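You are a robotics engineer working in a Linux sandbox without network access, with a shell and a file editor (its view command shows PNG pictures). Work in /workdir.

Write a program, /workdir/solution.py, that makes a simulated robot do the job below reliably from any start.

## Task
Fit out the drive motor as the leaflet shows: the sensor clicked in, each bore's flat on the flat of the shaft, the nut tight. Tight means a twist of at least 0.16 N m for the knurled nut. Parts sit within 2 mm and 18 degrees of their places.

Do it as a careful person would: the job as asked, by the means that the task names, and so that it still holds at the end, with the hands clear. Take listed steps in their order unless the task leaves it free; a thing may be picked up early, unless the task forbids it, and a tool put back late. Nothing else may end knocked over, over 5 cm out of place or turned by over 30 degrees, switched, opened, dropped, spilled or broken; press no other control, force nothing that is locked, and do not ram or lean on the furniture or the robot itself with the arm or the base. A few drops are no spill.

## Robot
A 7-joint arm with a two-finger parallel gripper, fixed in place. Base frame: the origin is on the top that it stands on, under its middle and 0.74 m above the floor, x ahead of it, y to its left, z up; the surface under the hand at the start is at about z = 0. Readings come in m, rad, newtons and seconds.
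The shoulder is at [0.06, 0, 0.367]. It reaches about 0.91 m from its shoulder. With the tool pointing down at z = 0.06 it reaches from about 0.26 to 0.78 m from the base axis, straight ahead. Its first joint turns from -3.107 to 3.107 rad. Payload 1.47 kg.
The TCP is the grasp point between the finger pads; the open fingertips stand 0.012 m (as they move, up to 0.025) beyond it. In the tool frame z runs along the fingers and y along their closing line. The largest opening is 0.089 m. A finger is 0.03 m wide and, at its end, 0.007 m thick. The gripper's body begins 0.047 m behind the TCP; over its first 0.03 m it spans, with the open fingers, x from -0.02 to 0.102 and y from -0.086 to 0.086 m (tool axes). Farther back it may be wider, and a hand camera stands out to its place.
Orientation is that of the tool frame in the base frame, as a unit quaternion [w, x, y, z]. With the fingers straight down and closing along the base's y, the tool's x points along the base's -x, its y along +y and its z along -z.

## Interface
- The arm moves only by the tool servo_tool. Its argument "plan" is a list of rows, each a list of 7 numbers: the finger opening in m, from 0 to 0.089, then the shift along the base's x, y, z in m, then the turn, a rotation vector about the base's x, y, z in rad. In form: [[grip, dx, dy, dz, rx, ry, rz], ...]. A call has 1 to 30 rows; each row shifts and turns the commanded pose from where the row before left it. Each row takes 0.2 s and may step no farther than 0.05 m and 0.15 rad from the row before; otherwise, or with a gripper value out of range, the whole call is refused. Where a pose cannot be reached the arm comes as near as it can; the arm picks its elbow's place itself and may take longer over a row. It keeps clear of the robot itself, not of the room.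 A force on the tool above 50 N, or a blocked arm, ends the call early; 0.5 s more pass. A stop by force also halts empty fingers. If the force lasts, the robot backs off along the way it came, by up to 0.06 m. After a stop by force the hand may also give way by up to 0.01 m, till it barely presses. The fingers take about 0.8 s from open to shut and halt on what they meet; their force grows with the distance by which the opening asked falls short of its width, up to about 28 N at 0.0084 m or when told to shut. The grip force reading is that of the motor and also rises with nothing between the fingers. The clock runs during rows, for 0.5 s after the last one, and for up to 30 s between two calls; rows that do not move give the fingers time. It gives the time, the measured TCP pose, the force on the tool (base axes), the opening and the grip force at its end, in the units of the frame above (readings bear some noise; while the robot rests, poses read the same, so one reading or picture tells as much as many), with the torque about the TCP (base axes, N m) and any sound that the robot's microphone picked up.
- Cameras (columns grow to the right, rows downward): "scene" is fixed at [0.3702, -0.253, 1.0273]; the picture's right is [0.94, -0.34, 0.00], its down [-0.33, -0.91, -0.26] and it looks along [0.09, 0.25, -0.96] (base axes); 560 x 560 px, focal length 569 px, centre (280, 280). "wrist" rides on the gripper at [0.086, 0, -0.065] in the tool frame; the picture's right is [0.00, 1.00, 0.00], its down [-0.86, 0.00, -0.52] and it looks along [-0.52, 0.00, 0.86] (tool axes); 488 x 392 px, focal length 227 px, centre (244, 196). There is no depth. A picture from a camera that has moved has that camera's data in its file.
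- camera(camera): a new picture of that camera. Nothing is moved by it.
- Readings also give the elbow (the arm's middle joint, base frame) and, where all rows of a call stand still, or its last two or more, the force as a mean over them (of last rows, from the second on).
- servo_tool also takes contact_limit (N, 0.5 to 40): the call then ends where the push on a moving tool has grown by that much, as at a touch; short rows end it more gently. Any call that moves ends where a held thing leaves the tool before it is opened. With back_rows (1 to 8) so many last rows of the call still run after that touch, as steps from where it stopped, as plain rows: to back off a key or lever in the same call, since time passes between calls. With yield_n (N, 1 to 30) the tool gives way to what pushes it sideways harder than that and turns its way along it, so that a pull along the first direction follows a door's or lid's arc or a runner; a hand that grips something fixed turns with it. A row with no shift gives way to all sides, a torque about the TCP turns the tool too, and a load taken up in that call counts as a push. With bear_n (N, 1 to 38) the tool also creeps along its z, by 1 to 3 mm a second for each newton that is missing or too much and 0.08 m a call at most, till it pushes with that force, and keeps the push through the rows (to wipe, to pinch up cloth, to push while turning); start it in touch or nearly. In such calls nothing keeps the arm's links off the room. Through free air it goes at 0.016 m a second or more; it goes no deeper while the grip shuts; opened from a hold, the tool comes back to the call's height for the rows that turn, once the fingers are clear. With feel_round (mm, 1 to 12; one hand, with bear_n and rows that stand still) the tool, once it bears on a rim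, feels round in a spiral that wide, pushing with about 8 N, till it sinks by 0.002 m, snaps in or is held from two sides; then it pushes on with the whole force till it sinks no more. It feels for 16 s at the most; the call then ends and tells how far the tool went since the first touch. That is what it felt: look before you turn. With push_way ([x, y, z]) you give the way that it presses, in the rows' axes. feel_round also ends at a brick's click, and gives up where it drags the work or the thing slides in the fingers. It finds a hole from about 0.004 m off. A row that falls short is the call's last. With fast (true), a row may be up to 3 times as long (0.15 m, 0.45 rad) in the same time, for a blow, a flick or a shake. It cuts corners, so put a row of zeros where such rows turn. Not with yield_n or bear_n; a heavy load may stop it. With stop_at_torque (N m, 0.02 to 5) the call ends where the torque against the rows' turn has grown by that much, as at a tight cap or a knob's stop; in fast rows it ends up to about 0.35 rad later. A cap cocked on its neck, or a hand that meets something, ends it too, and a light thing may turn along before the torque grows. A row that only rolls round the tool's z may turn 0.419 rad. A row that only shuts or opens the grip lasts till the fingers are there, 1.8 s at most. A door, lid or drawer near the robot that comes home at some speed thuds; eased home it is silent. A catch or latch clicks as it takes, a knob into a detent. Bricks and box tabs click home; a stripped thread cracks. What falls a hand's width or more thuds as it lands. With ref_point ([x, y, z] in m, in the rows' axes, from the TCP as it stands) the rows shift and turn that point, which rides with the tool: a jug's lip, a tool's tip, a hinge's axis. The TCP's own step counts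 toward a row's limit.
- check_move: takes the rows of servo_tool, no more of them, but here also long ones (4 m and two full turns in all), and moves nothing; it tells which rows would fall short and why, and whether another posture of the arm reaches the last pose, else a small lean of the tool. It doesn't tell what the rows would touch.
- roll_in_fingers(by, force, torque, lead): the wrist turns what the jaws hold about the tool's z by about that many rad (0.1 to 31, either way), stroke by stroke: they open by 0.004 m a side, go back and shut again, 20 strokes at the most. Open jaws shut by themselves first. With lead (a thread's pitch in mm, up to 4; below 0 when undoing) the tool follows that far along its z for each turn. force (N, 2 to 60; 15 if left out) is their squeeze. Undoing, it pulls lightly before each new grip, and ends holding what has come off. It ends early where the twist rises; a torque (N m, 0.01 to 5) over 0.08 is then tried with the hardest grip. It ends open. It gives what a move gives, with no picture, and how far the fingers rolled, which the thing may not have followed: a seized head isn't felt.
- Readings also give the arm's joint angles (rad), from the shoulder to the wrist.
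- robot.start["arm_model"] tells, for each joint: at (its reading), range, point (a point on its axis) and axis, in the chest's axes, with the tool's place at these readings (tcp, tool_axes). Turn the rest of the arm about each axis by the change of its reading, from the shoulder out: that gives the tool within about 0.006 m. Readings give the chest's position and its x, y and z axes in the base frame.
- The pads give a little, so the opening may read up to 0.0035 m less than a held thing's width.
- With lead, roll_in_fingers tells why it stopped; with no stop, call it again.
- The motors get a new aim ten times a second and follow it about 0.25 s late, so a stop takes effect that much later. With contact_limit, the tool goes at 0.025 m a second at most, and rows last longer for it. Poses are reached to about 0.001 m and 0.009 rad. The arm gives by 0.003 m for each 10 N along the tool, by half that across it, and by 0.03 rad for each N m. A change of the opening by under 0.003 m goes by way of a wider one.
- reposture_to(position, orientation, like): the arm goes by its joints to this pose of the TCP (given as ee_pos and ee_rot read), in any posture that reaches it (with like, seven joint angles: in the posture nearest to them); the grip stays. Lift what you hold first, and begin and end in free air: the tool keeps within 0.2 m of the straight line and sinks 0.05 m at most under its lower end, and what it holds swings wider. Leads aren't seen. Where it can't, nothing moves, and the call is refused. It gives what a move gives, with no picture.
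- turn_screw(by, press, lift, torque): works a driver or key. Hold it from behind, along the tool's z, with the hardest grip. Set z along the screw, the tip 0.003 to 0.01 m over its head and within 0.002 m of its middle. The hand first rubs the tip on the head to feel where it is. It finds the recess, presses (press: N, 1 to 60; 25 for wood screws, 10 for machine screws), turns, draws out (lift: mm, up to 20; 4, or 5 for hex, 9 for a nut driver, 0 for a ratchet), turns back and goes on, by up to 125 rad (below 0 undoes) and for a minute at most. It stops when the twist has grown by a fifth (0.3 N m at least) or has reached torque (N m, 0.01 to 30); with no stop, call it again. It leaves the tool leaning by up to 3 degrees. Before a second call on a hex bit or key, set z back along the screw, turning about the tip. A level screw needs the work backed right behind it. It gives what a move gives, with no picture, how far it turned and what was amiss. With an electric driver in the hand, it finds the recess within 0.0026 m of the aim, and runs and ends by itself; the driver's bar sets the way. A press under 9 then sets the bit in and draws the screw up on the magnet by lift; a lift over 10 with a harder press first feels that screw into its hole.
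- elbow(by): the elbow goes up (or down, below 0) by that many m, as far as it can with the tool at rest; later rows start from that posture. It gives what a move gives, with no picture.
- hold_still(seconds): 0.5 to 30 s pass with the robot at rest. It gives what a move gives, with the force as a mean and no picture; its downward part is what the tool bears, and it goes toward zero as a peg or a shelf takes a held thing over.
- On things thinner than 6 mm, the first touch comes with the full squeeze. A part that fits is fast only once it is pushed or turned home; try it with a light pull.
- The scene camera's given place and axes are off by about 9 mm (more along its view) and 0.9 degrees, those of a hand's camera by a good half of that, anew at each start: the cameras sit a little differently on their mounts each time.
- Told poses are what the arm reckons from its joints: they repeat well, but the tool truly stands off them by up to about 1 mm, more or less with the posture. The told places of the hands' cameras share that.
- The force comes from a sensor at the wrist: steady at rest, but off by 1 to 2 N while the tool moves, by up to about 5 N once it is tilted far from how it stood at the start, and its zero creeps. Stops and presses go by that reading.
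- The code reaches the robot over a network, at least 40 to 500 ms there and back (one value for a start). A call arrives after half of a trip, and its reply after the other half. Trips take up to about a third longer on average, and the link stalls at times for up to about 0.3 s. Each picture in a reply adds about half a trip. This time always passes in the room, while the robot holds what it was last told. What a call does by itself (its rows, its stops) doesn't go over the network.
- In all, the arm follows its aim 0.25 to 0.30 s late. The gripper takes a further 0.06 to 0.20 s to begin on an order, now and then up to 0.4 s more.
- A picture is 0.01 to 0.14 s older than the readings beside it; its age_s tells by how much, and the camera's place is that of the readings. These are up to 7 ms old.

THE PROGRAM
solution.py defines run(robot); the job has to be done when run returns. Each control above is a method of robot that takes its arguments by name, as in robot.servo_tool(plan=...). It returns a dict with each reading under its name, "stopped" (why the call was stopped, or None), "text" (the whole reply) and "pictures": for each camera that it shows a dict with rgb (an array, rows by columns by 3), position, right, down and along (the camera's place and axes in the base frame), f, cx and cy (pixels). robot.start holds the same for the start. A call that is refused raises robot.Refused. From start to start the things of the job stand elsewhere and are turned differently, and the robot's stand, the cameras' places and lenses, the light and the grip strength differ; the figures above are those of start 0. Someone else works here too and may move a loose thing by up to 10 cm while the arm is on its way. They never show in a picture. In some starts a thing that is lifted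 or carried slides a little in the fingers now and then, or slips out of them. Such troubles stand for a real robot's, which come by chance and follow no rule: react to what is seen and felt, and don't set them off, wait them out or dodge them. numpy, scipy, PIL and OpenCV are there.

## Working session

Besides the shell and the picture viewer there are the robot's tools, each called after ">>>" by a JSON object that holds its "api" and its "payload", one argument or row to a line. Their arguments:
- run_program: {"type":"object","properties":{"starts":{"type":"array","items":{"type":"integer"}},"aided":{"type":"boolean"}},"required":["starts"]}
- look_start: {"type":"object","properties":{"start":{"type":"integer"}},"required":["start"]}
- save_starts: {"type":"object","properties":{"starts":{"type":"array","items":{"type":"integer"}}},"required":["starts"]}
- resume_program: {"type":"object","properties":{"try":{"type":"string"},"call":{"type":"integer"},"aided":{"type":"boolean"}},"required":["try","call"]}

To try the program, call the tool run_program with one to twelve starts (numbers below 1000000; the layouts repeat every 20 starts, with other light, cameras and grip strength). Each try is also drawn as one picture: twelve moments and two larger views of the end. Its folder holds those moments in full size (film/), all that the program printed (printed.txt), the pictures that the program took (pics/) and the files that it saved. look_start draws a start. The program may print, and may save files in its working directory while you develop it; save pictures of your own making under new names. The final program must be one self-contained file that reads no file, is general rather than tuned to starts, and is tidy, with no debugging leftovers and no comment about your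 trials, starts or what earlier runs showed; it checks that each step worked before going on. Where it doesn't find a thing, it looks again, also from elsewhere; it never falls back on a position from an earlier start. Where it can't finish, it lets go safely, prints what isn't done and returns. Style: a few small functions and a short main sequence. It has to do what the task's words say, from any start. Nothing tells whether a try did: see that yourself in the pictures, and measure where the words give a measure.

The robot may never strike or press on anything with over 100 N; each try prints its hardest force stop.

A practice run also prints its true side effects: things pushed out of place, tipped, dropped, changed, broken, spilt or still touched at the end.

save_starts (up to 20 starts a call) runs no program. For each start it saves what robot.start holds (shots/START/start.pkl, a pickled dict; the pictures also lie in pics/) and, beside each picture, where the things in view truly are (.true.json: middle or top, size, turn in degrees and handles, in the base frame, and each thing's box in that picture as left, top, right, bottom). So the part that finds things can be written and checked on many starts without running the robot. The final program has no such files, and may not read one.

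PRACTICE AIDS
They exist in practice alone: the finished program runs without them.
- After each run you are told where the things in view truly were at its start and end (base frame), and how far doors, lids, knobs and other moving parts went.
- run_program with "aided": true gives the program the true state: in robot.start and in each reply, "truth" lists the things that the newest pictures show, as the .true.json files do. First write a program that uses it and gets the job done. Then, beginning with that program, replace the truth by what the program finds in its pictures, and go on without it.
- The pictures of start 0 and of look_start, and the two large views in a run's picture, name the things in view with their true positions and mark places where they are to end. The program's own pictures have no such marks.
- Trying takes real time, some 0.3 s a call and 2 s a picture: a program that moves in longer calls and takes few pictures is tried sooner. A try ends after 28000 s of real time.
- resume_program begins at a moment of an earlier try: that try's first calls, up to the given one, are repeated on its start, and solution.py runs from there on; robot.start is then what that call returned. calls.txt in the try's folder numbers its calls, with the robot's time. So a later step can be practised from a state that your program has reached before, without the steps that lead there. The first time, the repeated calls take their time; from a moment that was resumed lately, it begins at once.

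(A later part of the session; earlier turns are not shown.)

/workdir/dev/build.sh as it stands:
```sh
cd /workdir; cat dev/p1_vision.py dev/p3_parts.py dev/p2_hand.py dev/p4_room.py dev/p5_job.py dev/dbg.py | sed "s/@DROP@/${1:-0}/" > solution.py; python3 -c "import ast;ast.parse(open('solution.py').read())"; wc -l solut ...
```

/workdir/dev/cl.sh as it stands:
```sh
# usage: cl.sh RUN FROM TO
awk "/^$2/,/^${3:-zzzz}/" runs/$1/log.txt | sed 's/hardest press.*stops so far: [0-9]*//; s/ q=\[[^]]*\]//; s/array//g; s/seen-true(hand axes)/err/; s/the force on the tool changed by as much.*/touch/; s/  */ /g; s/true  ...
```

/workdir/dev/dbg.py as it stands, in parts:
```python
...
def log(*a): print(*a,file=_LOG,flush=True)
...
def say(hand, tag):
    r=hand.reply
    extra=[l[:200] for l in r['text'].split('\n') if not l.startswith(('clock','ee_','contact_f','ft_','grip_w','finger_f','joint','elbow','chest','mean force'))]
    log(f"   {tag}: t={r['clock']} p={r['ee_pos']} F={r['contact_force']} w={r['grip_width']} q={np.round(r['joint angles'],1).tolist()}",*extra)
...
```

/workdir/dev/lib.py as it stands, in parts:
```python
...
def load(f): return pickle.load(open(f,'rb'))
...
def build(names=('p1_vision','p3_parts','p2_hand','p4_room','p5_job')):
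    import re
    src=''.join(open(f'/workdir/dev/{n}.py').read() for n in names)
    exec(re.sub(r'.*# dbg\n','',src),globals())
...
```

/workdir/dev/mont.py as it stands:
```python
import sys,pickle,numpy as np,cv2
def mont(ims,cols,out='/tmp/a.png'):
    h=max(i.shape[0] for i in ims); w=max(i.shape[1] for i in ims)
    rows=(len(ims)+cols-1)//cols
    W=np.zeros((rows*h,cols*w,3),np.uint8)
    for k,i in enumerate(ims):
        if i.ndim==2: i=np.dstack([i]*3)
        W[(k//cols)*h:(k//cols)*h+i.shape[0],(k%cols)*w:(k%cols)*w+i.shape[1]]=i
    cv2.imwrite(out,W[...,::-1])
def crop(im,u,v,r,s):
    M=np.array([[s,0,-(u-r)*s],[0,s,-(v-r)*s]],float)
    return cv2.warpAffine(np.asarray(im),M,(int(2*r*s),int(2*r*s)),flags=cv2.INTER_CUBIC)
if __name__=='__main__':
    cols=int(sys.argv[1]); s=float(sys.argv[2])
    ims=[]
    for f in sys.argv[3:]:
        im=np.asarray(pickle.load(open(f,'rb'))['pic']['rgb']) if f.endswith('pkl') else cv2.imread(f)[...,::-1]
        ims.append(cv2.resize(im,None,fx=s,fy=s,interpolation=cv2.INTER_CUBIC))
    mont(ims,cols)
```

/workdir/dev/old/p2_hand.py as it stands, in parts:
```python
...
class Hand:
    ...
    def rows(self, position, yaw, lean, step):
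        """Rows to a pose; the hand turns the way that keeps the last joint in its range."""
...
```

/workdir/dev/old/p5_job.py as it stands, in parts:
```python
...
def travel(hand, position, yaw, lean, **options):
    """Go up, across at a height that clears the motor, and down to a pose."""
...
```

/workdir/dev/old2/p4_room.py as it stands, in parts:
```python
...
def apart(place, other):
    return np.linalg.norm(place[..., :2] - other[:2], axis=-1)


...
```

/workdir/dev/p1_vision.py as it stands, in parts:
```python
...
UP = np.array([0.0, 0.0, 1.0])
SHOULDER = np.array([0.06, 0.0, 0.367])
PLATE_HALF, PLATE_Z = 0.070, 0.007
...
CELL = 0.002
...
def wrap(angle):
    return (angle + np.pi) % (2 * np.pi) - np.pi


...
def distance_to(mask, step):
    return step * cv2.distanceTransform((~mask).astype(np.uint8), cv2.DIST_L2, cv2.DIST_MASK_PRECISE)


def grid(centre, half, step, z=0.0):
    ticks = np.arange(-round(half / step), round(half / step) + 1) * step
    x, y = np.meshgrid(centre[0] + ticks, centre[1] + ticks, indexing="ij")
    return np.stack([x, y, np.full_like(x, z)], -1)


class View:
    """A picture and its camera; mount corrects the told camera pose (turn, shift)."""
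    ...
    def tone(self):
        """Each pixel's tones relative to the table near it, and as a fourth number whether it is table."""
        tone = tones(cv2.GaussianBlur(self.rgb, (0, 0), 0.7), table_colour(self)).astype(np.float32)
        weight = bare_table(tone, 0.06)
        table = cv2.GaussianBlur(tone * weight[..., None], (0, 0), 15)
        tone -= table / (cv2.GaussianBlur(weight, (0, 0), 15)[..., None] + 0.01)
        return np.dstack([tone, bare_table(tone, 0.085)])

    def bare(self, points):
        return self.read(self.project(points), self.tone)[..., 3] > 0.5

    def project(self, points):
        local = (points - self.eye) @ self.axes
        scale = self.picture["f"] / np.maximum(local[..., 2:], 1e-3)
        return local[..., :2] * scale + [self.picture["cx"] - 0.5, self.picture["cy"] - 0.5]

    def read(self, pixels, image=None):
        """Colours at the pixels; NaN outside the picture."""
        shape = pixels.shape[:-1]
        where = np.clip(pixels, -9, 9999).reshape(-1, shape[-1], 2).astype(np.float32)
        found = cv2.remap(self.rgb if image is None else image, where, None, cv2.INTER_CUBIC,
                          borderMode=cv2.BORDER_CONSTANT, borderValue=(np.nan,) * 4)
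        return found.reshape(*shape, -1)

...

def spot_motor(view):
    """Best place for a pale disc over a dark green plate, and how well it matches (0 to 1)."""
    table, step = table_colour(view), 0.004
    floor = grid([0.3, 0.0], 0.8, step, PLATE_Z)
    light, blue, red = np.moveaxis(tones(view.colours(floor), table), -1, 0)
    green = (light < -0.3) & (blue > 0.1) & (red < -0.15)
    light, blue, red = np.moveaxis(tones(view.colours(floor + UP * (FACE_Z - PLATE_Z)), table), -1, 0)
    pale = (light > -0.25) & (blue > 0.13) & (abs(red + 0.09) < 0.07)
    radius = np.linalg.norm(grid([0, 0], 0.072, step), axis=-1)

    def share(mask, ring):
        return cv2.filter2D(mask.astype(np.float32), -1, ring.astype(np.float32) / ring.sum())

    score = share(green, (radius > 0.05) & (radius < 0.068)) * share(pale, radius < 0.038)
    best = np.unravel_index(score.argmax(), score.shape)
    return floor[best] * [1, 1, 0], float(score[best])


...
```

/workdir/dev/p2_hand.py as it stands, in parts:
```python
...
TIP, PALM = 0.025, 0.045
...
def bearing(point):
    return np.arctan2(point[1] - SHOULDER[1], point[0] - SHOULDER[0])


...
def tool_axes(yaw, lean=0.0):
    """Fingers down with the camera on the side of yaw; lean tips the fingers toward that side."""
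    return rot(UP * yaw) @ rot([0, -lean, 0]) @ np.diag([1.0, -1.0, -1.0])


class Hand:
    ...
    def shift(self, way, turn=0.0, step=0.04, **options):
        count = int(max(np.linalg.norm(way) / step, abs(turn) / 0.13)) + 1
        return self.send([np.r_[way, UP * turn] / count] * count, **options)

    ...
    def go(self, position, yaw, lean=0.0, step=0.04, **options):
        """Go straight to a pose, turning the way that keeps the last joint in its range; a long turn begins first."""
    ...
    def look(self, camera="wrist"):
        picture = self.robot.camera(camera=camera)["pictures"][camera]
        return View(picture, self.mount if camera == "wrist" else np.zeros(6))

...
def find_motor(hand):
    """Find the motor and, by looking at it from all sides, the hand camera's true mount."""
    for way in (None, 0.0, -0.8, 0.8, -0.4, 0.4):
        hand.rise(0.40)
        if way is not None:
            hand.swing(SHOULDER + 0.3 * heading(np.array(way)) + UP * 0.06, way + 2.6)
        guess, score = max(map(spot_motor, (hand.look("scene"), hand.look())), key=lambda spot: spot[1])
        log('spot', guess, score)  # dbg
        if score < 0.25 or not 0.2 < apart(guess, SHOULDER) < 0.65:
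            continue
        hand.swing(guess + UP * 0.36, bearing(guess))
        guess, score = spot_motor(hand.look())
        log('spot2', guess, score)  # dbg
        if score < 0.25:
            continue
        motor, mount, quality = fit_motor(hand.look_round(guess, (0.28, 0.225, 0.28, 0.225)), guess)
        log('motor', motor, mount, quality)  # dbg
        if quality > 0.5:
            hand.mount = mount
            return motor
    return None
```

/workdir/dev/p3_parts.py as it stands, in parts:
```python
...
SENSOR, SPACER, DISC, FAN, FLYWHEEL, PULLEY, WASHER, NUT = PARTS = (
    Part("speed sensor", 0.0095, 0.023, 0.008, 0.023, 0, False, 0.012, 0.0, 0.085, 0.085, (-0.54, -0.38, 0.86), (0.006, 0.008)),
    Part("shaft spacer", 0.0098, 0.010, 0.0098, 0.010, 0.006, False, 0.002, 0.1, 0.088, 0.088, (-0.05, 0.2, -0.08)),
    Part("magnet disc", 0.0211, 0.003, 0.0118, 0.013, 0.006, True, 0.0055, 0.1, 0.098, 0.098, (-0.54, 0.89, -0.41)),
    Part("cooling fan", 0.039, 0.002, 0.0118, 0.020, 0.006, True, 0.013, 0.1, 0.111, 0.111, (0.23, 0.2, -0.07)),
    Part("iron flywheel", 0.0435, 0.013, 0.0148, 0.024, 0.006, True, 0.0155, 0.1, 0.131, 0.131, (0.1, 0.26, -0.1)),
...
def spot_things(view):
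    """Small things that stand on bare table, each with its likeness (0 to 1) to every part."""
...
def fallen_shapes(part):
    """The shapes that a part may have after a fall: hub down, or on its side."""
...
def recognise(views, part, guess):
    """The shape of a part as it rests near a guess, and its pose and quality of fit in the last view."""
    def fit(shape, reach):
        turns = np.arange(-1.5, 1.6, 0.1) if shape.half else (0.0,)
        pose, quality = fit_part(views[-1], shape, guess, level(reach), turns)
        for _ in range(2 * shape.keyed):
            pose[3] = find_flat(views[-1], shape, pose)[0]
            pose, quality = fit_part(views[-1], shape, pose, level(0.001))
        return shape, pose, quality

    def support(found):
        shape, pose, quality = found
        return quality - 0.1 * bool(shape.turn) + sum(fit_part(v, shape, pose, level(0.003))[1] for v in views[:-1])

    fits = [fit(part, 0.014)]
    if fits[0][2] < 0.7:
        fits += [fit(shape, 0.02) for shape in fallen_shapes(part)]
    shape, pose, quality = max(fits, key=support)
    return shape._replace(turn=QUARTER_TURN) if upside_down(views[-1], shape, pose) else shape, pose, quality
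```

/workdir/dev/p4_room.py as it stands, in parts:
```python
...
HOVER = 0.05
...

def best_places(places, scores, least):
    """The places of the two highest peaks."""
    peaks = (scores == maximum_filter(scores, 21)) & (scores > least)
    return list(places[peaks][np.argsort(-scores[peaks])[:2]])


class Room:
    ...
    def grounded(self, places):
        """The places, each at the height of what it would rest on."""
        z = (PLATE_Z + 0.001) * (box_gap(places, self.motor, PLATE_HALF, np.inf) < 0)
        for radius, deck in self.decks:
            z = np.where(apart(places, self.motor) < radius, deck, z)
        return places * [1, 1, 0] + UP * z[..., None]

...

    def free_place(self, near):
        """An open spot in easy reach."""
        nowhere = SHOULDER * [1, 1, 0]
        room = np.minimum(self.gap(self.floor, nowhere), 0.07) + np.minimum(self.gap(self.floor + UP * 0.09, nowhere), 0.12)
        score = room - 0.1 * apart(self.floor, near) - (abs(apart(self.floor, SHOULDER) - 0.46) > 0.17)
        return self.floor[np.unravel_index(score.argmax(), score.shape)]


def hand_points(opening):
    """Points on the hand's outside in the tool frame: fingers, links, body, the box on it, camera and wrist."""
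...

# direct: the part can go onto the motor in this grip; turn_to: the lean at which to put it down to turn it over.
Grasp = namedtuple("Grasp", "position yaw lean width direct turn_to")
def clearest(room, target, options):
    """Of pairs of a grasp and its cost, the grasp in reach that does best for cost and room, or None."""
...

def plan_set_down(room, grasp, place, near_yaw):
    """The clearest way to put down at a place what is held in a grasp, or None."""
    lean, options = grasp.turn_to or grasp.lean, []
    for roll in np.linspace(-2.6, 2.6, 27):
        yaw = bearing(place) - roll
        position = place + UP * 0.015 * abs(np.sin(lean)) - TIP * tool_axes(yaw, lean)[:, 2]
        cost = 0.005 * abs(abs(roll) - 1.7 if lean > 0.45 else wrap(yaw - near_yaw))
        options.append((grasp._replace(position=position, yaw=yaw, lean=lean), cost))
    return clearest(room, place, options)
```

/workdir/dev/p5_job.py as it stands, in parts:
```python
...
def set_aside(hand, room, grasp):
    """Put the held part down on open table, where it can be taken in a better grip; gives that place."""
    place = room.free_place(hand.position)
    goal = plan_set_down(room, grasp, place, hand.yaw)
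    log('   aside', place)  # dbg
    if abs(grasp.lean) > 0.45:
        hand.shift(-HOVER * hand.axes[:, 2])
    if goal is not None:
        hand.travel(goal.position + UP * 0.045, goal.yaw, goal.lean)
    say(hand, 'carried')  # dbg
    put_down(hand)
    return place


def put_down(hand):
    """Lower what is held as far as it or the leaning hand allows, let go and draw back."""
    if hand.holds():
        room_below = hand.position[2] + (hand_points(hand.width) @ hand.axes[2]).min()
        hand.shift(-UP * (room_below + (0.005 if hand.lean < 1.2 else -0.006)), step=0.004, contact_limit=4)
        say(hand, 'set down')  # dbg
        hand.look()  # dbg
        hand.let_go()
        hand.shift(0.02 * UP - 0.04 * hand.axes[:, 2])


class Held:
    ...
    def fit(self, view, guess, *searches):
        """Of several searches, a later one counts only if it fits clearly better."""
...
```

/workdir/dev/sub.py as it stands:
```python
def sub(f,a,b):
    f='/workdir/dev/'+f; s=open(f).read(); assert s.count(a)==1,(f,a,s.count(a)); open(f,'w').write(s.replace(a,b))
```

```bash
cd /workdir; cat > /tmp/e3.py <<'EOF'
import sys; sys.path.insert(0,'/workdir/dev')
from sub import sub
sub('p1_vision.py','''def spot_motor(view):''','''def spot_motor(view, centre=(0.3, 0.0), half=0.8):''')
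sub('p1_vision.py','''grid([0.3, 0.0], 0.8, step, PLATE_Z)''','''grid(centre, half, step, PLATE_Z)''')
sub('p2_hand.py','''guess, score = spot_motor(hand.look())''','''guess, score = spot_motor(hand.look(), guess, 0.16)''')
EOF
python3 /tmp/e3.py; sh dev/cl.sh 025_start84 "magnet disc 0" | grep -v "guess\|gripped\|released\|down 0\|off goal" | cut -c1-150
```

```text
magnet disc 0
 plan (([0.5852, 0.0237, 0.0305]), ([0.039, 0. , 0.024]), True, False, 0.0419)
 #24 err [-0.4 -0.4 0. ] yaw -1.0 q 0.74 in [ 2.3 1.3 -79.5] -50.3 tilt 0 askew
 plan (([0.5916, 0.0234, 0.0347]), ([ 6.06 , -0.55 , 0.024]), False, True, 0.016)
 #25 err [-0.6 -0.8 -0. ] yaw -2.0 q 0.75 in [-31.5 0.6 -78. ] -35.0 tilt 0 askew
 plan (([0.5913, 0.0232, 0.0347]), ([ 6.06 , -0.55 , 0.024]), False, True, 0.018)
 plan (([0.4342, 0.1548, 0.0167]), ([2.448, 1.5 , 0.024]), False, True, 0.0036)
 aside [0.415 0.1707 0. ]
 carried: t=162.0 p=[0.6148, 0.0169, 0.326] F=[-0.2, -0.3, 0.5] w=0.0238 out of reach, approached as far as the arm can: row 7 (row 7: the arm is stre
 set down: t=179.6 p=[0.6154, 0.0171, 0.0336] F=[-0.4, 0.4, 1.0] w=0.0238 stopped in row 15: touch
magnet disc 1
 plan (([0.415 , 0.1707, 0.0305]), ([0.207, 0. , 0.024]), True, False, 0.0361)
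 #27 err [-148.8 185.9 0. ] yaw -96.0 q 0.0 in [ 160.2 -189.7 -80.1] -58.9 tilt 0 
 note ([0.611, 0.018, 0.007], 0, 33) [([0.62 , 0.0157, 0. ])]
 plan (([0.608 , 0.018 , 0.0305]), ([4.848, 0. , 0.024]), True, False, 0.0258)
 #34 err [ 0.5 -0.3 0. ] yaw -2.0 q 0.65 in [ -0. 2.9 -80.4] 35.2 tilt 0 
 plan (([0.6108, 0.0175, 0.0305]), ([4.848, 0. , 0.024]), True, False, 0.0281)
 #35 err [0.4 0.6 0. ] yaw -2.0 q 0.69 in [ -0. -0.3 -30.8] 35.2 tilt 0 
 carried: t=249.5 p=[0.4596, -0.0643, 0.245] F=[0.3, 0.2, 0.0] w=0.0238
 #36 err [0.6 0.3 0.6] yaw -1.4 q -1 in [ -0.4 -0.5 -31. ] 34.7 tilt 0 
 #36 err [0.6 0.3 0.4] yaw -1.4 q 0.51 in [ -0.4 -0.5 -31. ] 34.7 tilt 0 
 #38 err [ 0.8 -0.3 0.5] yaw 2.4 q 0.66 in [ -0.1 0.5 -137. ] 31.2 tilt 0 
cooling fan 0
 plan (([ 0.6562, -0.1548, 0.038 ]), ([-1.458, 0. , 0.024]), True, False, 0.0557)
 #39 err [-0. 0.2 0. ] yaw -1.0 q 0.89 in [ 2.3 1.1 -87.9] -55.5 tilt 0 askew
 plan (([ 0.6577, -0.1618, 0.0422]), ([-1.458, -0.55 , 0.024]), False, True, 0.0389)
 #40 err [-0.4 0.3 0. ] yaw -2.0 q 0.71 in [-30.2 -0.9 -85.7] -55.4 tilt 0 askew
 plan (([ 0.6578, -0.1614, 0.0422]), ([-1.458, -0.55 , 0.024]), False, True, 0.0392)
 plan None
 aside [ 0.67 -0.1493 0. ]
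 carried: t=291.5 p=[0.66, -0.1877, 0.0856] F=[0.2, 0.1, -0.2] w=0.0241
 set down: t=295.2 p=[0.6611, -0.1873, 0.0418] F=[0.2, 0.0, 0.9] w=0.0241 stopped in row 14: touch
cooling fan 1
 plan (([ 0.67 , -0.1493, 0.038 ]), ([-1.363, 0. , 0.024]), True, False, 0.058)
 #42 err [-18.7 13.7 0. ] yaw -106.0 q 0.23 in [ 31.3 -16.9 -88.4] -60.9 tilt 0 
 plan (([ 0.6695, -0.1619, 0.038 ]), ([-1.363, 0. , 0.024]), True, False, 0.046)
 no grip: t=314.1 p=[0.6698, -0.1628, 0.0444] F=[0.4, 0.2, 1.3] w=0.0374 stopped in row 9: touch
 plan (([ 0.6695, -0.1619, 0.038 ]), ([-0.841, 0. , 0.024]), True, False, 0.039)
 #44 err [ 0.4 0.4 -0. ] yaw 60.8 q 0.5 in [ 11.1 -21.8 -88. ] -90.8 tilt 0 askew
 plan (([ 0.6646, -0.1794, 0.0412]), ([ 0.991, -0.55 , 0.078]), False, True, 0.0529)
 travel failed: t=329.6 p=[0.6686, -0.1615, 0.2962] F=[-0.1, 0.0, 0.7] w=0.0889 out of reach, approached as far as the arm can: row 9 (row 9: the arm 
 plan (([ 0.6606, -0.1894, 0.0412]), ([ 4.526, -0.55 , 0.078]), False, True, 0.0326)
 #45 err [-0.7 0.3 0. ] yaw -3.0 q 0.68 in [-31.5 -0.8 -84.3] -38.1 tilt 0 
 plan (([ 0.6615, -0.1834, 0.038 ]), ([4.526, 0. , 0.024]), True, False, 0.0491)
 #46 err [-0.4 0.6 0. ] yaw -1.0 q 0.84 in [ 3.9 -1.1 -88.3] -38.3 tilt 0 
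 plan (([ 0.6617, -0.1838, 0.038 ]), ([4.526, 0. , 0.024]), True, False, 0.0488)
 #47 err [-0.7 0.7 0. ] yaw -1.0 q 0.56 in [ 0.3 -0.1 -37.5] -38.7 tilt 0 
 carried: t=363.6 p=[0.4605, -0.0646, 0.2521] F=[0.8, 0.5, 0.7] w=0.0241
 #48 err [-0.3 -0.6 -0.7] yaw -1.1 q -1 in [ -0.5 -0.4 -37.1] -38.6 tilt 0 
 #48 err [-0.3 -0.6 -0.5] yaw -1.1 q 0.73 in [ -0.5 -0.4 -37.1] -38.6 tilt 0 
 #50 err [ 0.6 -0.1 0.8] yaw -0.6 q 0.71 in [ -0.1 -0.8 -124.2] -39.1 tilt 0 
```

```bash
cd /workdir; sh dev/cl.sh 025_start82 "magnet disc 0" | grep -v "guess\|gripped\|released\|down 0\|off goal" | cut -c1-150 | head -70; grep -n "" runs/023_start65/calls.txt | sed -n '1,3p'; python3 dev/events.py runs/023_start65
```

```text
magnet disc 0
 plan (([ 0.4683, -0.0752, 0.0305]), ([0.869, 0. , 0.024]), True, False, 0.0066)
 #24 err [ 1.3 -0.7 0. ] yaw -1.0 q 0.81 in [ 1.9 -1.1 -80.4] -39.5 tilt 0 askew
 plan (([ 0.4693, -0.0749, 0.0319]), ([6.89 , 0.1 , 0.024]), False, False, 0.0106)
 no grip: t=131.2 p=[0.4691, -0.0752, 0.0377] F=[-0.3, 0.2, 0.2] w=0.0
 note ([0.457, -0.043, 0.007], 0, 31) [([ 0.4549, -0.039 , 0. ])]
 plan (([ 0.4575, -0.0448, 0.0305]), ([-1.531, 0. , 0.024]), True, False, 0.0102)
 #32 err [-0.4 1.4 0. ] yaw 2.0 q 0.7 in [ -1.7 -0.4 -80.9] 94.6 tilt 0 askew
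 plan (([ 0.4584, -0.0426, 0.0305]), ([-1.531, 0. , 0.024]), False, False, 0.0111)
 plan (([ 0.5849, -0.209 , 0.025 ]), ([-1.579, 0. , 0.024]), False, False, 0.048)
 aside [ 0.5849 -0.209 0. ]
 carried: t=176.1 p=[0.5842, -0.2082, 0.0706] F=[-0.4, 0.3, -0.1] w=0.0241
 set down: t=179.2 p=[0.5841, -0.2089, 0.0303] F=[-0.1, 0.2, 0.4] w=0.0241 stopped in row 12: touch
magnet disc 1
 plan (([ 0.5849, -0.209 , 0.0305]), ([-1.579, 0. , 0.024]), True, False, 0.0535)
 #34 err [-1.3 1.6 0. ] yaw -1.0 q 0.7 in [ -0.2 -1.1 -80.1] 95.5 tilt 0 askew
 plan (([ 0.5846, -0.2129, 0.0347]), ([-1.579, -0.55 , 0.024]), False, True, 0.0422)
 #35 err [-1.4 1.7 0. ] yaw -2.0 q 0.72 in [-31.2 -1.9 -78.1] 95.8 tilt 0 askew
 plan (([ 0.5846, -0.2128, 0.0347]), ([-1.579, -0.55 , 0.024]), False, True, 0.0422)
 plan None
 aside [ 0.5849 -0.209 0. ]
 carried: t=207.9 p=[0.5846, -0.239, 0.0774] F=[-0.1, 0.6, 0.2] w=0.0241
 set down: t=211.2 p=[0.5852, -0.2394, 0.0356] F=[-0.1, 0.6, 0.3] w=0.0241 stopped in row 13: touch
magnet disc 2
 plan (([ 0.5849, -0.209 , 0.0305]), ([-1.497, 0. , 0.024]), True, False, 0.0535)
 #37 err [-11.3 -1.5 -0. ] yaw -84.0 q 0.19 in [ 26.8 -2.9 -81.1] 89.7 tilt 0 
 note ([0.584, -0.236, 0.007], 0, 43) [([ 0.5849, -0.234 , 0. ])]
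 plan (([ 0.5816, -0.2351, 0.0305]), ([7.411, 0. , 0.024]), True, False, 0.0498)
 #44 err [ 1.4 -1.3 0. ] yaw -0.0 q 0.79 in [ 0.8 -2.2 -80.9] -60.6 tilt 0 
 plan (([ 0.5858, -0.2353, 0.0305]), ([7.411, 0. , 0.024]), True, False, 0.0482)
 #45 err [ 0.5 -0.9 0. ] yaw -0.0 q 0.67 in [ -0.8 0.2 -31.4] -60.6 tilt 0 
 carried: t=262.9 p=[0.3901, -0.1345, 0.2468] F=[-0.5, 0.3, -0.2] w=0.0241
 #46 err [ 0.7 0.2 -0.5] yaw -0.5 q -1 in [ -1.2 -0.2 -30.8] -60.1 tilt 0 
 #46 err [ 0.7 0.2 -0.4] yaw -0.5 q 0.66 in [ -1.2 -0.2 -30.8] -60.1 tilt 0 
 #48 err [1. 0.2 0.1] yaw 0.2 q 0.7 in [ -1.5 -0.4 -136.7] -60.6 tilt 0 
cooling fan 0
 plan (([ 0.6831, -0.3651, 0.0394]), ([6.281, 0.1 , 0.024]), True, False, 0.0951)
 #49 err [0.6 1.1 0. ] yaw 1.0 q 0.98 in [ 11.1 -3.7 -87.7] 12.0 tilt 0 askew
 plan (([ 0.6902, -0.3631, 0.0422]), ([ 7.721, -0.55 , 0.024]), False, True, 0.0969)
 #50 err [ 0.3 -0.8 0. ] yaw 0.0 q 0.81 in [-33.3 -0.4 -85.2] -70.3 tilt 0 askew
 plan (([ 0.6904, -0.364 , 0.0422]), ([ 7.721, -0.55 , 0.024]), False, True, 0.0972)
 plan (([ 0.6202, -0.282 , 0.0167]), ([1.173, 1.5 , 0.024]), False, True, -0.0006)
 aside [ 0.6299 -0.259 0. ]
 carried: t=307.5 p=[0.6425, -0.3098, 0.3459] F=[-0.1, 0.7, -0.7] w=0.0234 out of reach, approached as far as the arm can: row 9 (row 9: the arm is st
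 set down: t=324.2 p=[0.6424, -0.3089, 0.0577] F=[0.2, 0.5, 0.6] w=0.0234 stopped in row 14: touch
cooling fan 1
 plan (([ 0.6299, -0.259 , 0.038 ]), ([1.399, 0. , 0.024]), True, False, 0.0592)
 #52 err [ 0.7 -1.9 0. ] yaw 74.2 q 0.44 in [-18.5 -23.5 -86.1] -74.2 tilt 0 askew
 plan (([ 0.6519, -0.2752, 0.0412]), ([ 1.399, -0.55 , 0.078]), False, True, 0.0366)
 #53 err [ 0.3 -1.8 0. ] yaw 0.0 q 0.83 in [-32.5 2. -83. ] -74.3 tilt 0 
 plan (([ 0.6509, -0.2811, 0.038 ]), ([1.399, 0. , 0.024]), True, False, 0.0608)
 #54 err [ 0.5 -1.4 0. ] yaw 1.0 q 0.9 in [ 1.2 2.2 -87.9] -73.9 tilt 0 
 plan (([ 0.6505, -0.2807, 0.038 ]), ([1.399, 0. , 0.024]), True, False, 0.0607)
 #55 err [ 0.4 -0.7 0. ] yaw 1.0 q 0.73 in [ 0.1 0.4 -37.3] -74.3 tilt 0 
 carried: t=360.1 p=[0.3892, -0.1345, 0.2516] F=[-0.4, 0.6, -0.2] w=0.0234
 #56 err [1. 0.4 0.1] yaw 1.9 q -1 in [ -0.4 -0.3 -36.6] -75.2 tilt 0 
 #56 err [1. 0.4 0.2] yaw 1.9 q 0.66 in [ -0.4 -0.3 -36.6] -75.2 tilt 0 
 #58 err [ 1.6 -0.3 0.9] yaw 0.2 q 0.65 in [ 0.1 -0.3 -123.2] -73.8 tilt 0 
1:1 0.8 s servo_tool
2:2 0.9 s camera
3:3 1.0 s camera
023_start65 sensor0 aside | sensor1 f | spacer0 SLID[ 0.3 -0.2 -2.2 -1.1]t0 | disc0 SLID[-4.3  0.8  0.2  0.3]t2 q0.31 f f f F LEFT[0.53 0.09 0.23]row 3 | disc1 q0.25 NO GRIP@0.036 q0.25 NO GRIP@0.037 q0.33 NO GRIP@0.037 ([0.528, 0.078, 0.007], 180, 41) NO GRIP@0.037 NO GRIP@0.037 NO GRIP@0.037 comb comb ([0.528, 0.081, 0.007], 180, 61) q0.33 NO GRIP@0.037 NO GRIP@0.037 q0.3 NO GRIP@0.037 comb comb
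```

```bash
cd /workdir; cat > /tmp/e4.py <<'EOF'
import sys; sys.path.insert(0,'/workdir/dev')
from sub import sub
sub('p4_room.py','''def best_places(places, scores, least):
    """The places of the two highest peaks."""
    peaks = (scores == maximum_filter(scores, 21)) & (scores > least)
    return list(places[peaks][np.argsort(-scores[peaks])[:2]])''','''def best_places(places, scores, least, count=2):
    """The places of the highest peaks."""
    peaks = (scores == maximum_filter(scores, 21)) & (scores > least)
    return list(places[peaks][np.argsort(-scores[peaks])[:count]])''')
sub('p4_room.py','''    def free_place(self, near):
        """An open spot in easy reach."""''','''    def free_places(self, near):
        """Open spots in easy reach."""''')
sub('p4_room.py','''        score = room - 0.1 * apart(self.floor, near) - (abs(apart(self.floor, SHOULDER) - 0.46) > 0.17)
        return self.floor[np.unravel_index(score.argmax(), score.shape)]''','''        score = room - 0.1 * apart(self.floor, near) - (abs(apart(self.floor, SHOULDER) - 0.44) > 0.15)
        return best_places(self.floor, score, 0.05, 8)''')
sub('p4_room.py','''def plan_set_down(room, grasp, place, near_yaw):
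    """The clearest way to put down at a place what is held in a grasp, or None."""
    lean, options = grasp.turn_to or grasp.lean, []
    for roll in np.linspace(-2.6, 2.6, 27):
        yaw = bearing(place) - roll
        position = place + UP * 0.015 * abs(np.sin(lean)) - TIP * tool_axes(yaw, lean)[:, 2]
        cost = 0.005 * abs(abs(roll) - 1.7 if lean > 0.45 else wrap(yaw - near_yaw))
        options.append((grasp._replace(position=position, yaw=yaw, lean=lean), cost))
    return clearest(room, place, options)''','''def plan_set_down(room, grasp, near):
    """The clearest way to put down on open table what is held in a grasp, or None."""
    lean, options = grasp.turn_to or grasp.lean, []
    for place in room.free_places(near):
        for roll in np.linspace(-2.6, 2.6, 27):
            yaw = bearing(place) - roll
            position = place * [1, 1, 0] - TIP * tool_axes(yaw, lean)[:, 2] * [1, 1, 0] + UP * hand_depth(grasp.width, lean)
            cost = 0.005 * abs(abs(roll) - 1.7 if lean > 0.45 else wrap(yaw - grasp.yaw)) + 1e-5 * len(options)
            options.append((grasp._replace(position=position, yaw=yaw, lean=lean), cost))
    return clearest(room, SHOULDER * [1, 1, 0], options)''')
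sub('p4_room.py','''# direct: the part can go''','''def hand_depth(opening, lean):
    """How far the hand reaches down under the TCP."""
    return -(hand_points(opening) @ tool_axes(0.0, lean)[2]).min()


# direct: the part can go''')
sub('p5_job.py','''    place = room.free_place(hand.position)
    goal = plan_set_down(room, grasp, place, hand.yaw)
    log('   aside', place)  # dbg
    if abs(grasp.lean) > 0.45:
        hand.shift(-HOVER * hand.axes[:, 2])
    if goal is not None:
        hand.travel(goal.position + UP * 0.045, goal.yaw, goal.lean)
    say(hand, 'carried')  # dbg
    put_down(hand)
    return place
''','''    goal = plan_set_down(room, grasp, hand.position)
    if abs(grasp.lean) > 0.45:
        hand.shift(-HOVER * hand.axes[:, 2])
    if goal is not None and hand.travel(goal.position + UP * (0.045 if goal.lean == grasp.lean else 0.22), goal.yaw, grasp.lean):
        hand.go(hand.position, goal.yaw, goal.lean)
        hand.go(goal.position + UP * 0.045, goal.yaw, goal.lean)
    say(hand, 'carried')  # dbg
    place = room.grounded(hand.position + 0.018 * hand.axes[:, 2])
    log('   aside', place)  # dbg
    put_down(hand)
    return place
''')
sub('p5_job.py','''        room_below = hand.position[2] + (hand_points(hand.width) @ hand.axes[2]).min()
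''','''        room_below = hand.position[2] - hand_depth(hand.width, hand.lean)
''')
sub('p3_parts.py','''        fits += [fit(shape, 0.02) for shape in fallen_shapes(part)]''','''        fits += [fit(shape, 0.022) for shape in (part, *fallen_shapes(part))]''')
EOF
python3 /tmp/e4.py; sh dev/build.sh --ttxxxx; grep -n "" runs/023_start65/calls.txt | awk -F: '{print $2}' | awk '{printf "%s:%s:%s ", $1,$2,substr($4,1,3)}' | cut -c1-2600; grep -n "t=" runs/023_start65/log.txt | sed -n '14,30p' | cut -c1-110
```

```text
1052 solution.py
1:0.8:ser 2:0.9:cam 3:1.0:cam 4:4.1:rep 5:4.2:cam 6:9.3:ser 7:9.4:cam 8:13.3:ser 9:13.3:cam 10:17.2:ser 11:17.3:cam 12:21.2:ser 13:21.3:cam 14:23.5:ser 15:24.8:ser 16:26.4:ser 17:26.5:cam 18:29.4:ser 19:29.5:cam 20:32.4:ser 21:32.5:cam 22:35.3:ser 23:35.4:cam 24:38.3:ser 25:38.4:cam 26:41.3:ser 27:41.4:cam 28:42.7:ser 29:44.5:ser 30:46.1:ser 31:51.2:ser 32:53.2:ser 33:53.3:cam 34:55.8:ser 35:57.6:ser 36:59.6:ser 37:59.7:cam 38:61.6:ser 39:64.0:ser 40:65.5:ser 41:67.6:ser 42:71.6:ser 43:73.9:ser 44:76.5:ser 45:76.6:cam 46:77.9:ser 47:79.5:ser 48:80.8:ser 49:82.4:ser 50:83.6:ser 51:84.7:ser 52:86.5:rep 53:87.9:ser 54:89.1:ser 55:91.2:ser 56:91.3:cam 57:95.0:ser 58:98.4:ser 59:100.5:ser 60:100.5:cam 61:102.1:ser 62:104.3:ser 63:105.8:ser 64:105.8:cam 65:107.9:ser 66:110.0:ser 67:111.6:ser 68:111.7:cam 69:112.6:ser 70:114.7:ser 71:115.7:ser 72:118.5:ser 73:118.5:cam 74:119.8:ser 75:121.3:ser 76:122.5:ser 77:123.3:ser 78:126.4:ser 79:127.3:ser 80:128.7:ser 81:130.7:ser 82:130.8:cam 83:131.8:ser 84:134.4:ser 85:136.1:ser 86:136.1:cam 87:138.0:ser 88:141.1:ser 89:141.2:cam 90:142.0:ser 91:147.5:ser 92:147.6:cam 93:148.8:ser 94:150.3:ser 95:151.5:ser 96:151.6:cam 97:152.6:ser 98:154.7:ser 99:156.1:ser 100:156.9:ser 101:159.0:ser 102:159.0:cam 103:160.1:ser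 104:162.5:ser 105:164.1:ser 106:164.2:cam 107:166.9:ser 108:173.0:ser 109:173.1:cam 110:177.8:ser 111:180.2:ser 112:181.1:ser 113:190.0:ser 114:190.8:ser 115:199.5:ser 116:200.4:ser 117:206.6:ser 118:207.6:ser 119:224.9:ser 120:226.1:ser 121:229.5:ser 122:230.6:ser 123:231.4:ser 124:232.7:ser 125:234.1:ser 126:235.0:ser 127:237.0:ser 128:237.1:cam 129:238.1:ser 130:240.7:ser 131:240.8:cam 132:242.0:ser 133:243.1:ser 134:244.8:ser 135:246.8:ser 136:248.8:ser 137:248.9:cam 138:249.9:ser 139:252.4:ser 140:252.5:cam 141:253.8:ser 142:254.8:ser 143:256.5:ser 144:258.6:ser 145:260.6:ser 146:260.7:cam 147:261.7:ser 148:264.2:ser 149:264.3:cam 150:265.6:ser 151:266.6:ser 152:268.4:ser 153:270.6:ser 154:276.1:ser 155:276.2:cam 156:279.0:ser 157:279.1:cam 158:282.0:ser 159:282.1:cam 160:285.0:ser 161:285.1:cam 162:287.9:ser 163:288.0:cam 164:290.9:ser 165:291.0:cam 166:292.9:ser 167:295.2:ser 168:297.2:ser 169:297.3:cam 170:298.3:ser 171:300.9:ser 172:301.0:cam 173:302.3:ser 174:303.4:ser 175:305.1:ser 176:306.8:ser 177:308.9:ser 178:309.0:cam 179:310.1:ser 180:312.6:ser 181:312.7:cam 182:314.0:ser 183:315.0:ser 184:316.8:ser 185:319.2:ser 186:321.2:ser 187:321.3:cam 188:322.3:ser 189:324.6:ser 190:324.7:cam 191:326.0:ser 192:327.0:ser 193:328.9:ser 194:331.2:ser 195:333.0:ser 196:333.1:cam 197:336.9:ser 198:337.0:cam 1
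52:   carried: t=173.0 p=[0.4202, 0.2785, 0.2452] F=[-0.2, 0.3, -0.7] w=0.0231 q=[0.5, 0.1, 0.2, 2.2, -0.0, 0.
56:   down 0.1312: t=180.2 p=[0.4219, 0.2774, 0.2229] F=[-0.1, -0.2, 0.2] w=0.0231 q=[0.5, 0.1, 0.1, 2.2, -0.0
57:   felt: t=190.0 p=[0.4268, 0.2813, 0.202] F=[-0.2, 0.4, -0.5] w=0.0231 q=[0.5, 0.2, 0.1, 2.2, -0.0, 0.7, 0
58:   felt: t=199.5 p=[0.4274, 0.284, 0.1996] F=[0.1, 0.6, 0.8] w=0.0231 q=[0.5, 0.2, 0.1, 2.2, -0.0, 0.8, 0.3
59:   felt: t=206.6 p=[0.427, 0.2852, 0.1994] F=[-0.8, 0.4, 0.7] w=0.0231 q=[0.5, 0.2, 0.2, 2.2, -0.1, 0.8, 0.
60:   felt: t=224.9 p=[0.4278, 0.2823, 0.1991] F=[-0.9, -1.1, 5.6] w=0.0231 q=[0.5, 0.2, 0.1, 2.2, -0.0, 0.8, 
63:   carried: t=230.6 p=[0.533, 0.0884, 0.234] F=[-1.4, -0.1, -3.6] w=0.0 q=[0.2, 0.2, -0.0, 2.1, 0.0, 0.9, -
68:   no grip: t=240.7 p=[0.5297, 0.0769, 0.0365] F=[-0.8, 0.6, -0.2] w=0.038 q=[0.2, 0.6, 0.0, 2.2, -0.0, 0.4
72:   no grip: t=252.4 p=[0.5285, 0.0773, 0.0371] F=[-0.2, 0.2, 0.2] w=0.038 q=[0.2, 0.6, -0.0, 2.2, 0.0, 0.3,
76:   no grip: t=264.2 p=[0.5292, 0.0773, 0.0369] F=[-0.3, 0.5, 0.4] w=0.038 q=[0.2, 0.6, 0.0, 2.2, 0.0, 0.4, 
82:   no grip: t=300.9 p=[0.5296, 0.077, 0.0367] F=[-0.5, 0.1, -0.5] w=0.0372 q=[-0.2, 0.6, 0.3, 2.2, -0.4, 0.
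86:   no grip: t=312.6 p=[0.526, 0.0802, 0.0372] F=[-0.5, -0.2, 0.3] w=0.0372 q=[-0.1, 0.6, 0.3, 2.2, -0.4, 0.
90:   no grip: t=324.6 p=[0.5276, 0.0788, 0.0375] F=[-0.6, 0.0, 0.7] w=0.0372 q=[-0.1, 0.6, 0.2, 2.2, -0.4, 0.
98:   no grip: t=395.8 p=[0.5293, 0.0805, 0.0374] F=[-0.5, 0.4, 0.0] w=0.0372 q=[0.2, 0.6, -0.1, 2.2, 0.1, 0.4
102:   no grip: t=407.2 p=[0.5292, 0.0786, 0.0374] F=[-0.3, 0.5, -0.2] w=0.0372 q=[0.2, 0.6, -0.1, 2.2, 0.1, 0
106:   no grip: t=426.4 p=[0.5301, 0.0783, 0.0373] F=[-0.4, 0.3, 0.0] w=0.0372 q=[0.4, 0.6, -0.2, 2.2, 0.3, 0.
```

>>> {"api": "run_program", "payload": {
  "starts": [81,82,83,84],
  "aided": true
}}

```text
start 81: the program ran to its end; ended at 336 s after 206 calls; force stops 0; side effects: none; picture: runs/030_start81/film.png
truly, at the start (base frame, m): shaft spacer middle [0.316, 0.187, 0.005], turned -177.0 degrees; magnet disc middle [0.714, -0.26, 0.007], turned -168.0 degrees; cooling fan middle [0.379, -0.229, 0.01], turned 64.0 degrees; iron flywheel middle [0.333, 0.076, 0.012], turned 16.0 degrees; belt pulley middle [0.588, -0.124, 0.01], turned -98.0 degrees; thrust washer middle [0.58, -0.255, 0.014], turned -45.0 degrees; speed sensor middle [0.548, 0.029, 0.012], turned 37.0 degrees; knurled nut middle [0.653, -0.045, 0.007], turned -41.0 degrees; motor leaflet middle [0.621, 0.209, 0.133], turned -45.0 degrees
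truly, at the end (base frame, m): cooling fan middle [0.459, -0.064, 0.121], turned -46.0 degrees; iron flywheel middle [0.333, 0.076, 0.012], turned 16.0 degrees; belt pulley middle [0.588, -0.124, 0.01], turned -98.0 degrees; thrust washer middle [0.58, -0.255, 0.014], turned -45.0 degrees; knurled nut middle [0.653, -0.045, 0.007], turned -41.0 degrees; motor leaflet middle [0.621, 0.209, 0.133], turned -45.0 degrees
kinds --ttxxxx
Not fitted: iron flywheel, belt pulley, thrust washer, knurled nut

start 82: the program ran to its end; ended at 319 s after 186 calls; force stops 0; side effects: none; picture: runs/030_start82/film.png
truly, at the start (base frame, m): shaft spacer middle [0.342, -0.328, 0.005], turned -87.0 degrees; magnet disc middle [0.47, -0.074, 0.007], turned 10.0 degrees; cooling fan middle [0.689, -0.369, 0.01], turned 12.0 degrees; iron flywheel middle [0.27, -0.254, 0.012], turned 20.0 degrees; belt pulley middle [0.258, -0.103, 0.01], turned -17.0 degrees; thrust washer middle [0.509, -0.325, 0.014], turned -45.0 degrees; speed sensor middle [0.362, -0.288, 0.012], turned -151.0 degrees; knurled nut middle [0.211, -0.002, 0.007], turned -31.0 degrees; motor leaflet middle [0.537, 0.069, 0.133], turned -43.0 degrees
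truly, at the end (base frame, m): cooling fan middle [0.389, -0.135, 0.121], turned -45.0 degrees; iron flywheel middle [0.27, -0.254, 0.012], turned 20.0 degrees; belt pulley middle [0.258, -0.103, 0.01], turned -17.0 degrees; thrust washer middle [0.509, -0.325, 0.014], turned -45.0 degrees; speed sensor middle [0.411, -0.156, 0.097], turned -45.0 degrees; knurled nut middle [0.211, -0.002, 0.007], turned -31.0 degrees; motor leaflet middle [0.537, 0.069, 0.133], turned -43.0 degrees
kinds --ttxxxx
Not fitted: iron flywheel, belt pulley, thrust washer, knurled nut

start 83: the program ran to its end; ended at 646 s after 330 calls; force stops 0; side effects: none; picture: runs/030_start83/film.png
truly, at the start (base frame, m): shaft spacer middle [0.195, -0.103, 0.005], turned -77.0 degrees; magnet disc middle [0.392, -0.575, 0.007], turned 106.0 degrees; cooling fan middle [0.42, -0.268, 0.01], turned -172.0 degrees; iron flywheel middle [0.145, -0.317, 0.012], turned -103.0 degrees; belt pulley middle [0.388, -0.104, 0.01], turned 124.0 degrees; thrust washer middle [0.23, -0.54, 0.014], turned -90.0 degrees; speed sensor middle [0.309, -0.186, 0.012], turned -60.0 degrees; knurled nut middle [0.212, -0.204, 0.007], turned -69.0 degrees; motor leaflet middle [0.606, -0.402, 0.133], turned -91.0 degrees
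truly, at the end (base frame, m): shaft spacer middle [0.195, -0.103, 0.005], turned -77.0 degrees; cooling fan middle [0.28, -0.32, 0.117], turned -88.0 degrees; iron flywheel middle [0.145, -0.317, 0.012], turned -103.0 degrees; belt pulley middle [0.388, -0.104, 0.01], turned 124.0 degrees; thrust washer middle [0.23, -0.54, 0.014], turned -90.0 degrees; knurled nut middle [0.212, -0.204, 0.007], turned -69.0 degrees; motor leaflet middle [0.607, -0.402, 0.133], turned -91.0 degrees
kinds --ttxxxx
Not fitted: shaft spacer, magnet disc, iron flywheel, belt pulley, thrust washer, knurled nut

start 84: the program ran to its end; ended at 421 s after 209 calls; force stops 0; side effects: none; picture: runs/030_start84/film.png
truly, at the start (base frame, m): shaft spacer middle [0.595, -0.111, 0.005], turned -158.0 degrees; magnet disc middle [0.587, 0.025, 0.007], turned -48.0 degrees; cooling fan middle [0.657, -0.157, 0.01], turned -139.0 degrees; iron flywheel middle [0.23, 0.01, 0.012], turned -24.0 degrees; belt pulley middle [0.255, 0.216, 0.01], turned 160.0 degrees; thrust washer middle [0.58, -0.255, 0.014], turned -45.0 degrees; speed sensor middle [0.575, -0.032, 0.012], turned -58.0 degrees; knurled nut middle [0.384, 0.038, 0.007], turned -90.0 degrees; motor leaflet middle [0.643, 0.205, 0.133], turned -42.0 degrees
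truly, at the end (base frame, m): cooling fan middle [0.46, -0.064, 0.121], turned -43.0 degrees; iron flywheel middle [0.23, 0.01, 0.012], turned -24.0 degrees; belt pulley middle [0.255, 0.216, 0.01], turned 160.0 degrees; thrust washer middle [0.58, -0.255, 0.014], turned -45.0 degrees; speed sensor middle [0.482, -0.086, 0.097], turned -45.0 degrees; knurled nut middle [0.384, 0.038, 0.007], turned -90.0 degrees; motor leaflet middle [0.643, 0.205, 0.133], turned -42.0 degrees
kinds --ttxxxx
Not fitted: iron flywheel, belt pulley, thrust washer, knurled nut
```

```bash
cd /workdir; python3 dev/events.py runs/026_*
```

```text
Traceback (most recent call last):
  File "/workdir/dev/events.py", line 6, in <module>
    for l in open(f):
             ~~~~^^^
FileNotFoundError: [Errno 2] No such file or directory: 'runs/026_*/printed.txt'
```

```bash
cd /workdir; python3 dev/events.py runs/030_* | cut -c1-700; sh dev/cl.sh 030_start83 "shaft spacer 0" "magnet disc 0" | cut -c1-150 | head -50
```

```text
030_start81 sensor0 f | spacer0 | disc0 askew0 aside | disc1 q0.14 ([0.472, 0.128, 0.007], 0, 33) [array([0.4745, 0.1303, 0.    ])] | fan0 askew0 aside | fan1 q0.05 ([0.588, 0.022, 0.01], 0, 48) [array([0.5945, 0.0203, 0.    ])]
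030_start82 sensor0 f f | spacer0 | disc0 askew0 aside | disc1 askew0 aside | disc2 | fan0 askew0 aside | fan1
030_start83 sensor0 f | spacer0 ([0.195, -0.103, 0.005], 0, 23) [] comb NOPLAN q0.34 ([0.195, -0.103, 0.005], 0, 34) [] comb NOPLAN | disc0 askew0 q0.02 ([0.415, -0.648, 0.007], 0, 46) [array([ 0.4146, -0.6488,  0.    ])] TRAVEL FAILED@0.316 askew0 aside | disc1 q0.3 | disc2 q0.05 ([0.28, -0.32, 0.095], 0, 64) [] comb comb ([0.28, -0.32, 0.095], 0, 78) [] comb comb | fan0 askew0 aside | fan1 q0.03 ([0.465, -0.137, 0.01], 0, 96) [array([ 0.4646, -0.1338,  0.    ])]
030_start84 sensor0 q0.28 askew0 NOPLAN ([0.63, -0.095, 0.012], 0, 22) [array([ 0.6349, -0.0943,  0.    ])] | spacer0 | disc0 askew0 aside | disc1 q0.01 ([0.466, 0.121, 0.007], 0, 41) [array([0.4649, 0.1207, 0.    ])] | fan0 askew0 aside | fan1
shaft spacer 0
 note ([0.195, -0.103, 0.005], 0, 23) []
 comb [ 0.2796 -0.3188] [ 0.2986 -0.3598 0.008 ] [ 0.3366 -0.3738 0.008 ] 0.67
 plan None
 plan (([ 0.3386, -0.3753, 0.0364]), ([ 5.612, -0.1 , 0.02 ]), True, False, 0.0036)
 #28 err [ 295.7 -125.2 8. ] yaw -111.4 q 0.34 in [-286.6 123.6 -86.2] -38.3 tilt 0 
 note ([0.195, -0.103, 0.005], 0, 34) []
 comb [ 0.2796 -0.3188] [ 0.3256 -0.3368 0.008 ] [ 0.3366 -0.3748 0.008 ] 0.66
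 plan None
 plan (([ 0.3386, -0.3763, 0.0364]), ([ 5.608, -0.1 , 0.02 ]), True, False, 0.0038)
 #39 err [ 295.9 -124.8 8. ] yaw 158.3 q 0.36 in [-286.9 123.5 -86.5] -38.3 tilt 0 
 guess [ 0.3921 -0.5698 0. ] 0.835
magnet disc 0
```

```bash
cd /workdir; cat > /tmp/v5.py <<'EOF'
import sys; sys.path.insert(0,'/workdir/dev')
import lib; from lib import *
lib.build(); from lib import *
fs=sorted(glob.glob('runs/030_start83/d_*survey*'))[:6]
p=np.array([0.195,-0.103,0.005]); rows=[]
for f in fs:
    d=load(f); v=View(d['pic'],d['mount']); u=v.project(p)
    if not (10<u[0]<478 and 10<u[1]<382): continue
    a=crop(d['pic']['rgb'],*u,40,4); b=crop(np.dstack([v.tone[...,3]*255]*3).astype(np.uint8),*u,40,4)
    rows.append(np.vstack([a,b]))
    floor = grid(p, 0.04, CELL, 0.01); tone,bare=v.read(v.project(floor),v.tone)[...,:3],v.bare(floor); depth=distance_to(bare,CELL); away=apart(floor,p)
    r=depth[away<0.005].max(); print(f[-28:],u.round(),'radius',r,'colour',np.median(tone[away<0.9*r],0),'free',bare[(away>r+.004)&(away<r+.012)].mean(), [ (t.radius,t.likeness[SPACER]) for t in spot_things(v) if apart(t.place,p)<0.02])
cv2.imwrite('/tmp/a.png',np.hstack(rows)[...,::-1])
EOF
python3 /tmp/v5.py
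```

```text
art83/d_010_wrist_survey.pkl [166. 150.] radius 0.012806249 colour [ 0.4523  0.221  -0.0759] free 1.0 [(np.float32(0.012806249), np.float64(0.22338387724569028))]
art83/d_011_wrist_survey.pkl [280. 176.] radius 0.013416409 colour [ 0.561   0.1981 -0.0592] free 1.0 [(np.float32(0.013416409), np.float64(0.10813944290486147))]
art83/d_012_wrist_survey.pkl [379.  86.] radius 0.012 colour [ 0.5802  0.1818 -0.0504] free 1.0 [(np.float32(0.012), np.float64(0.16323192275079929))]
```

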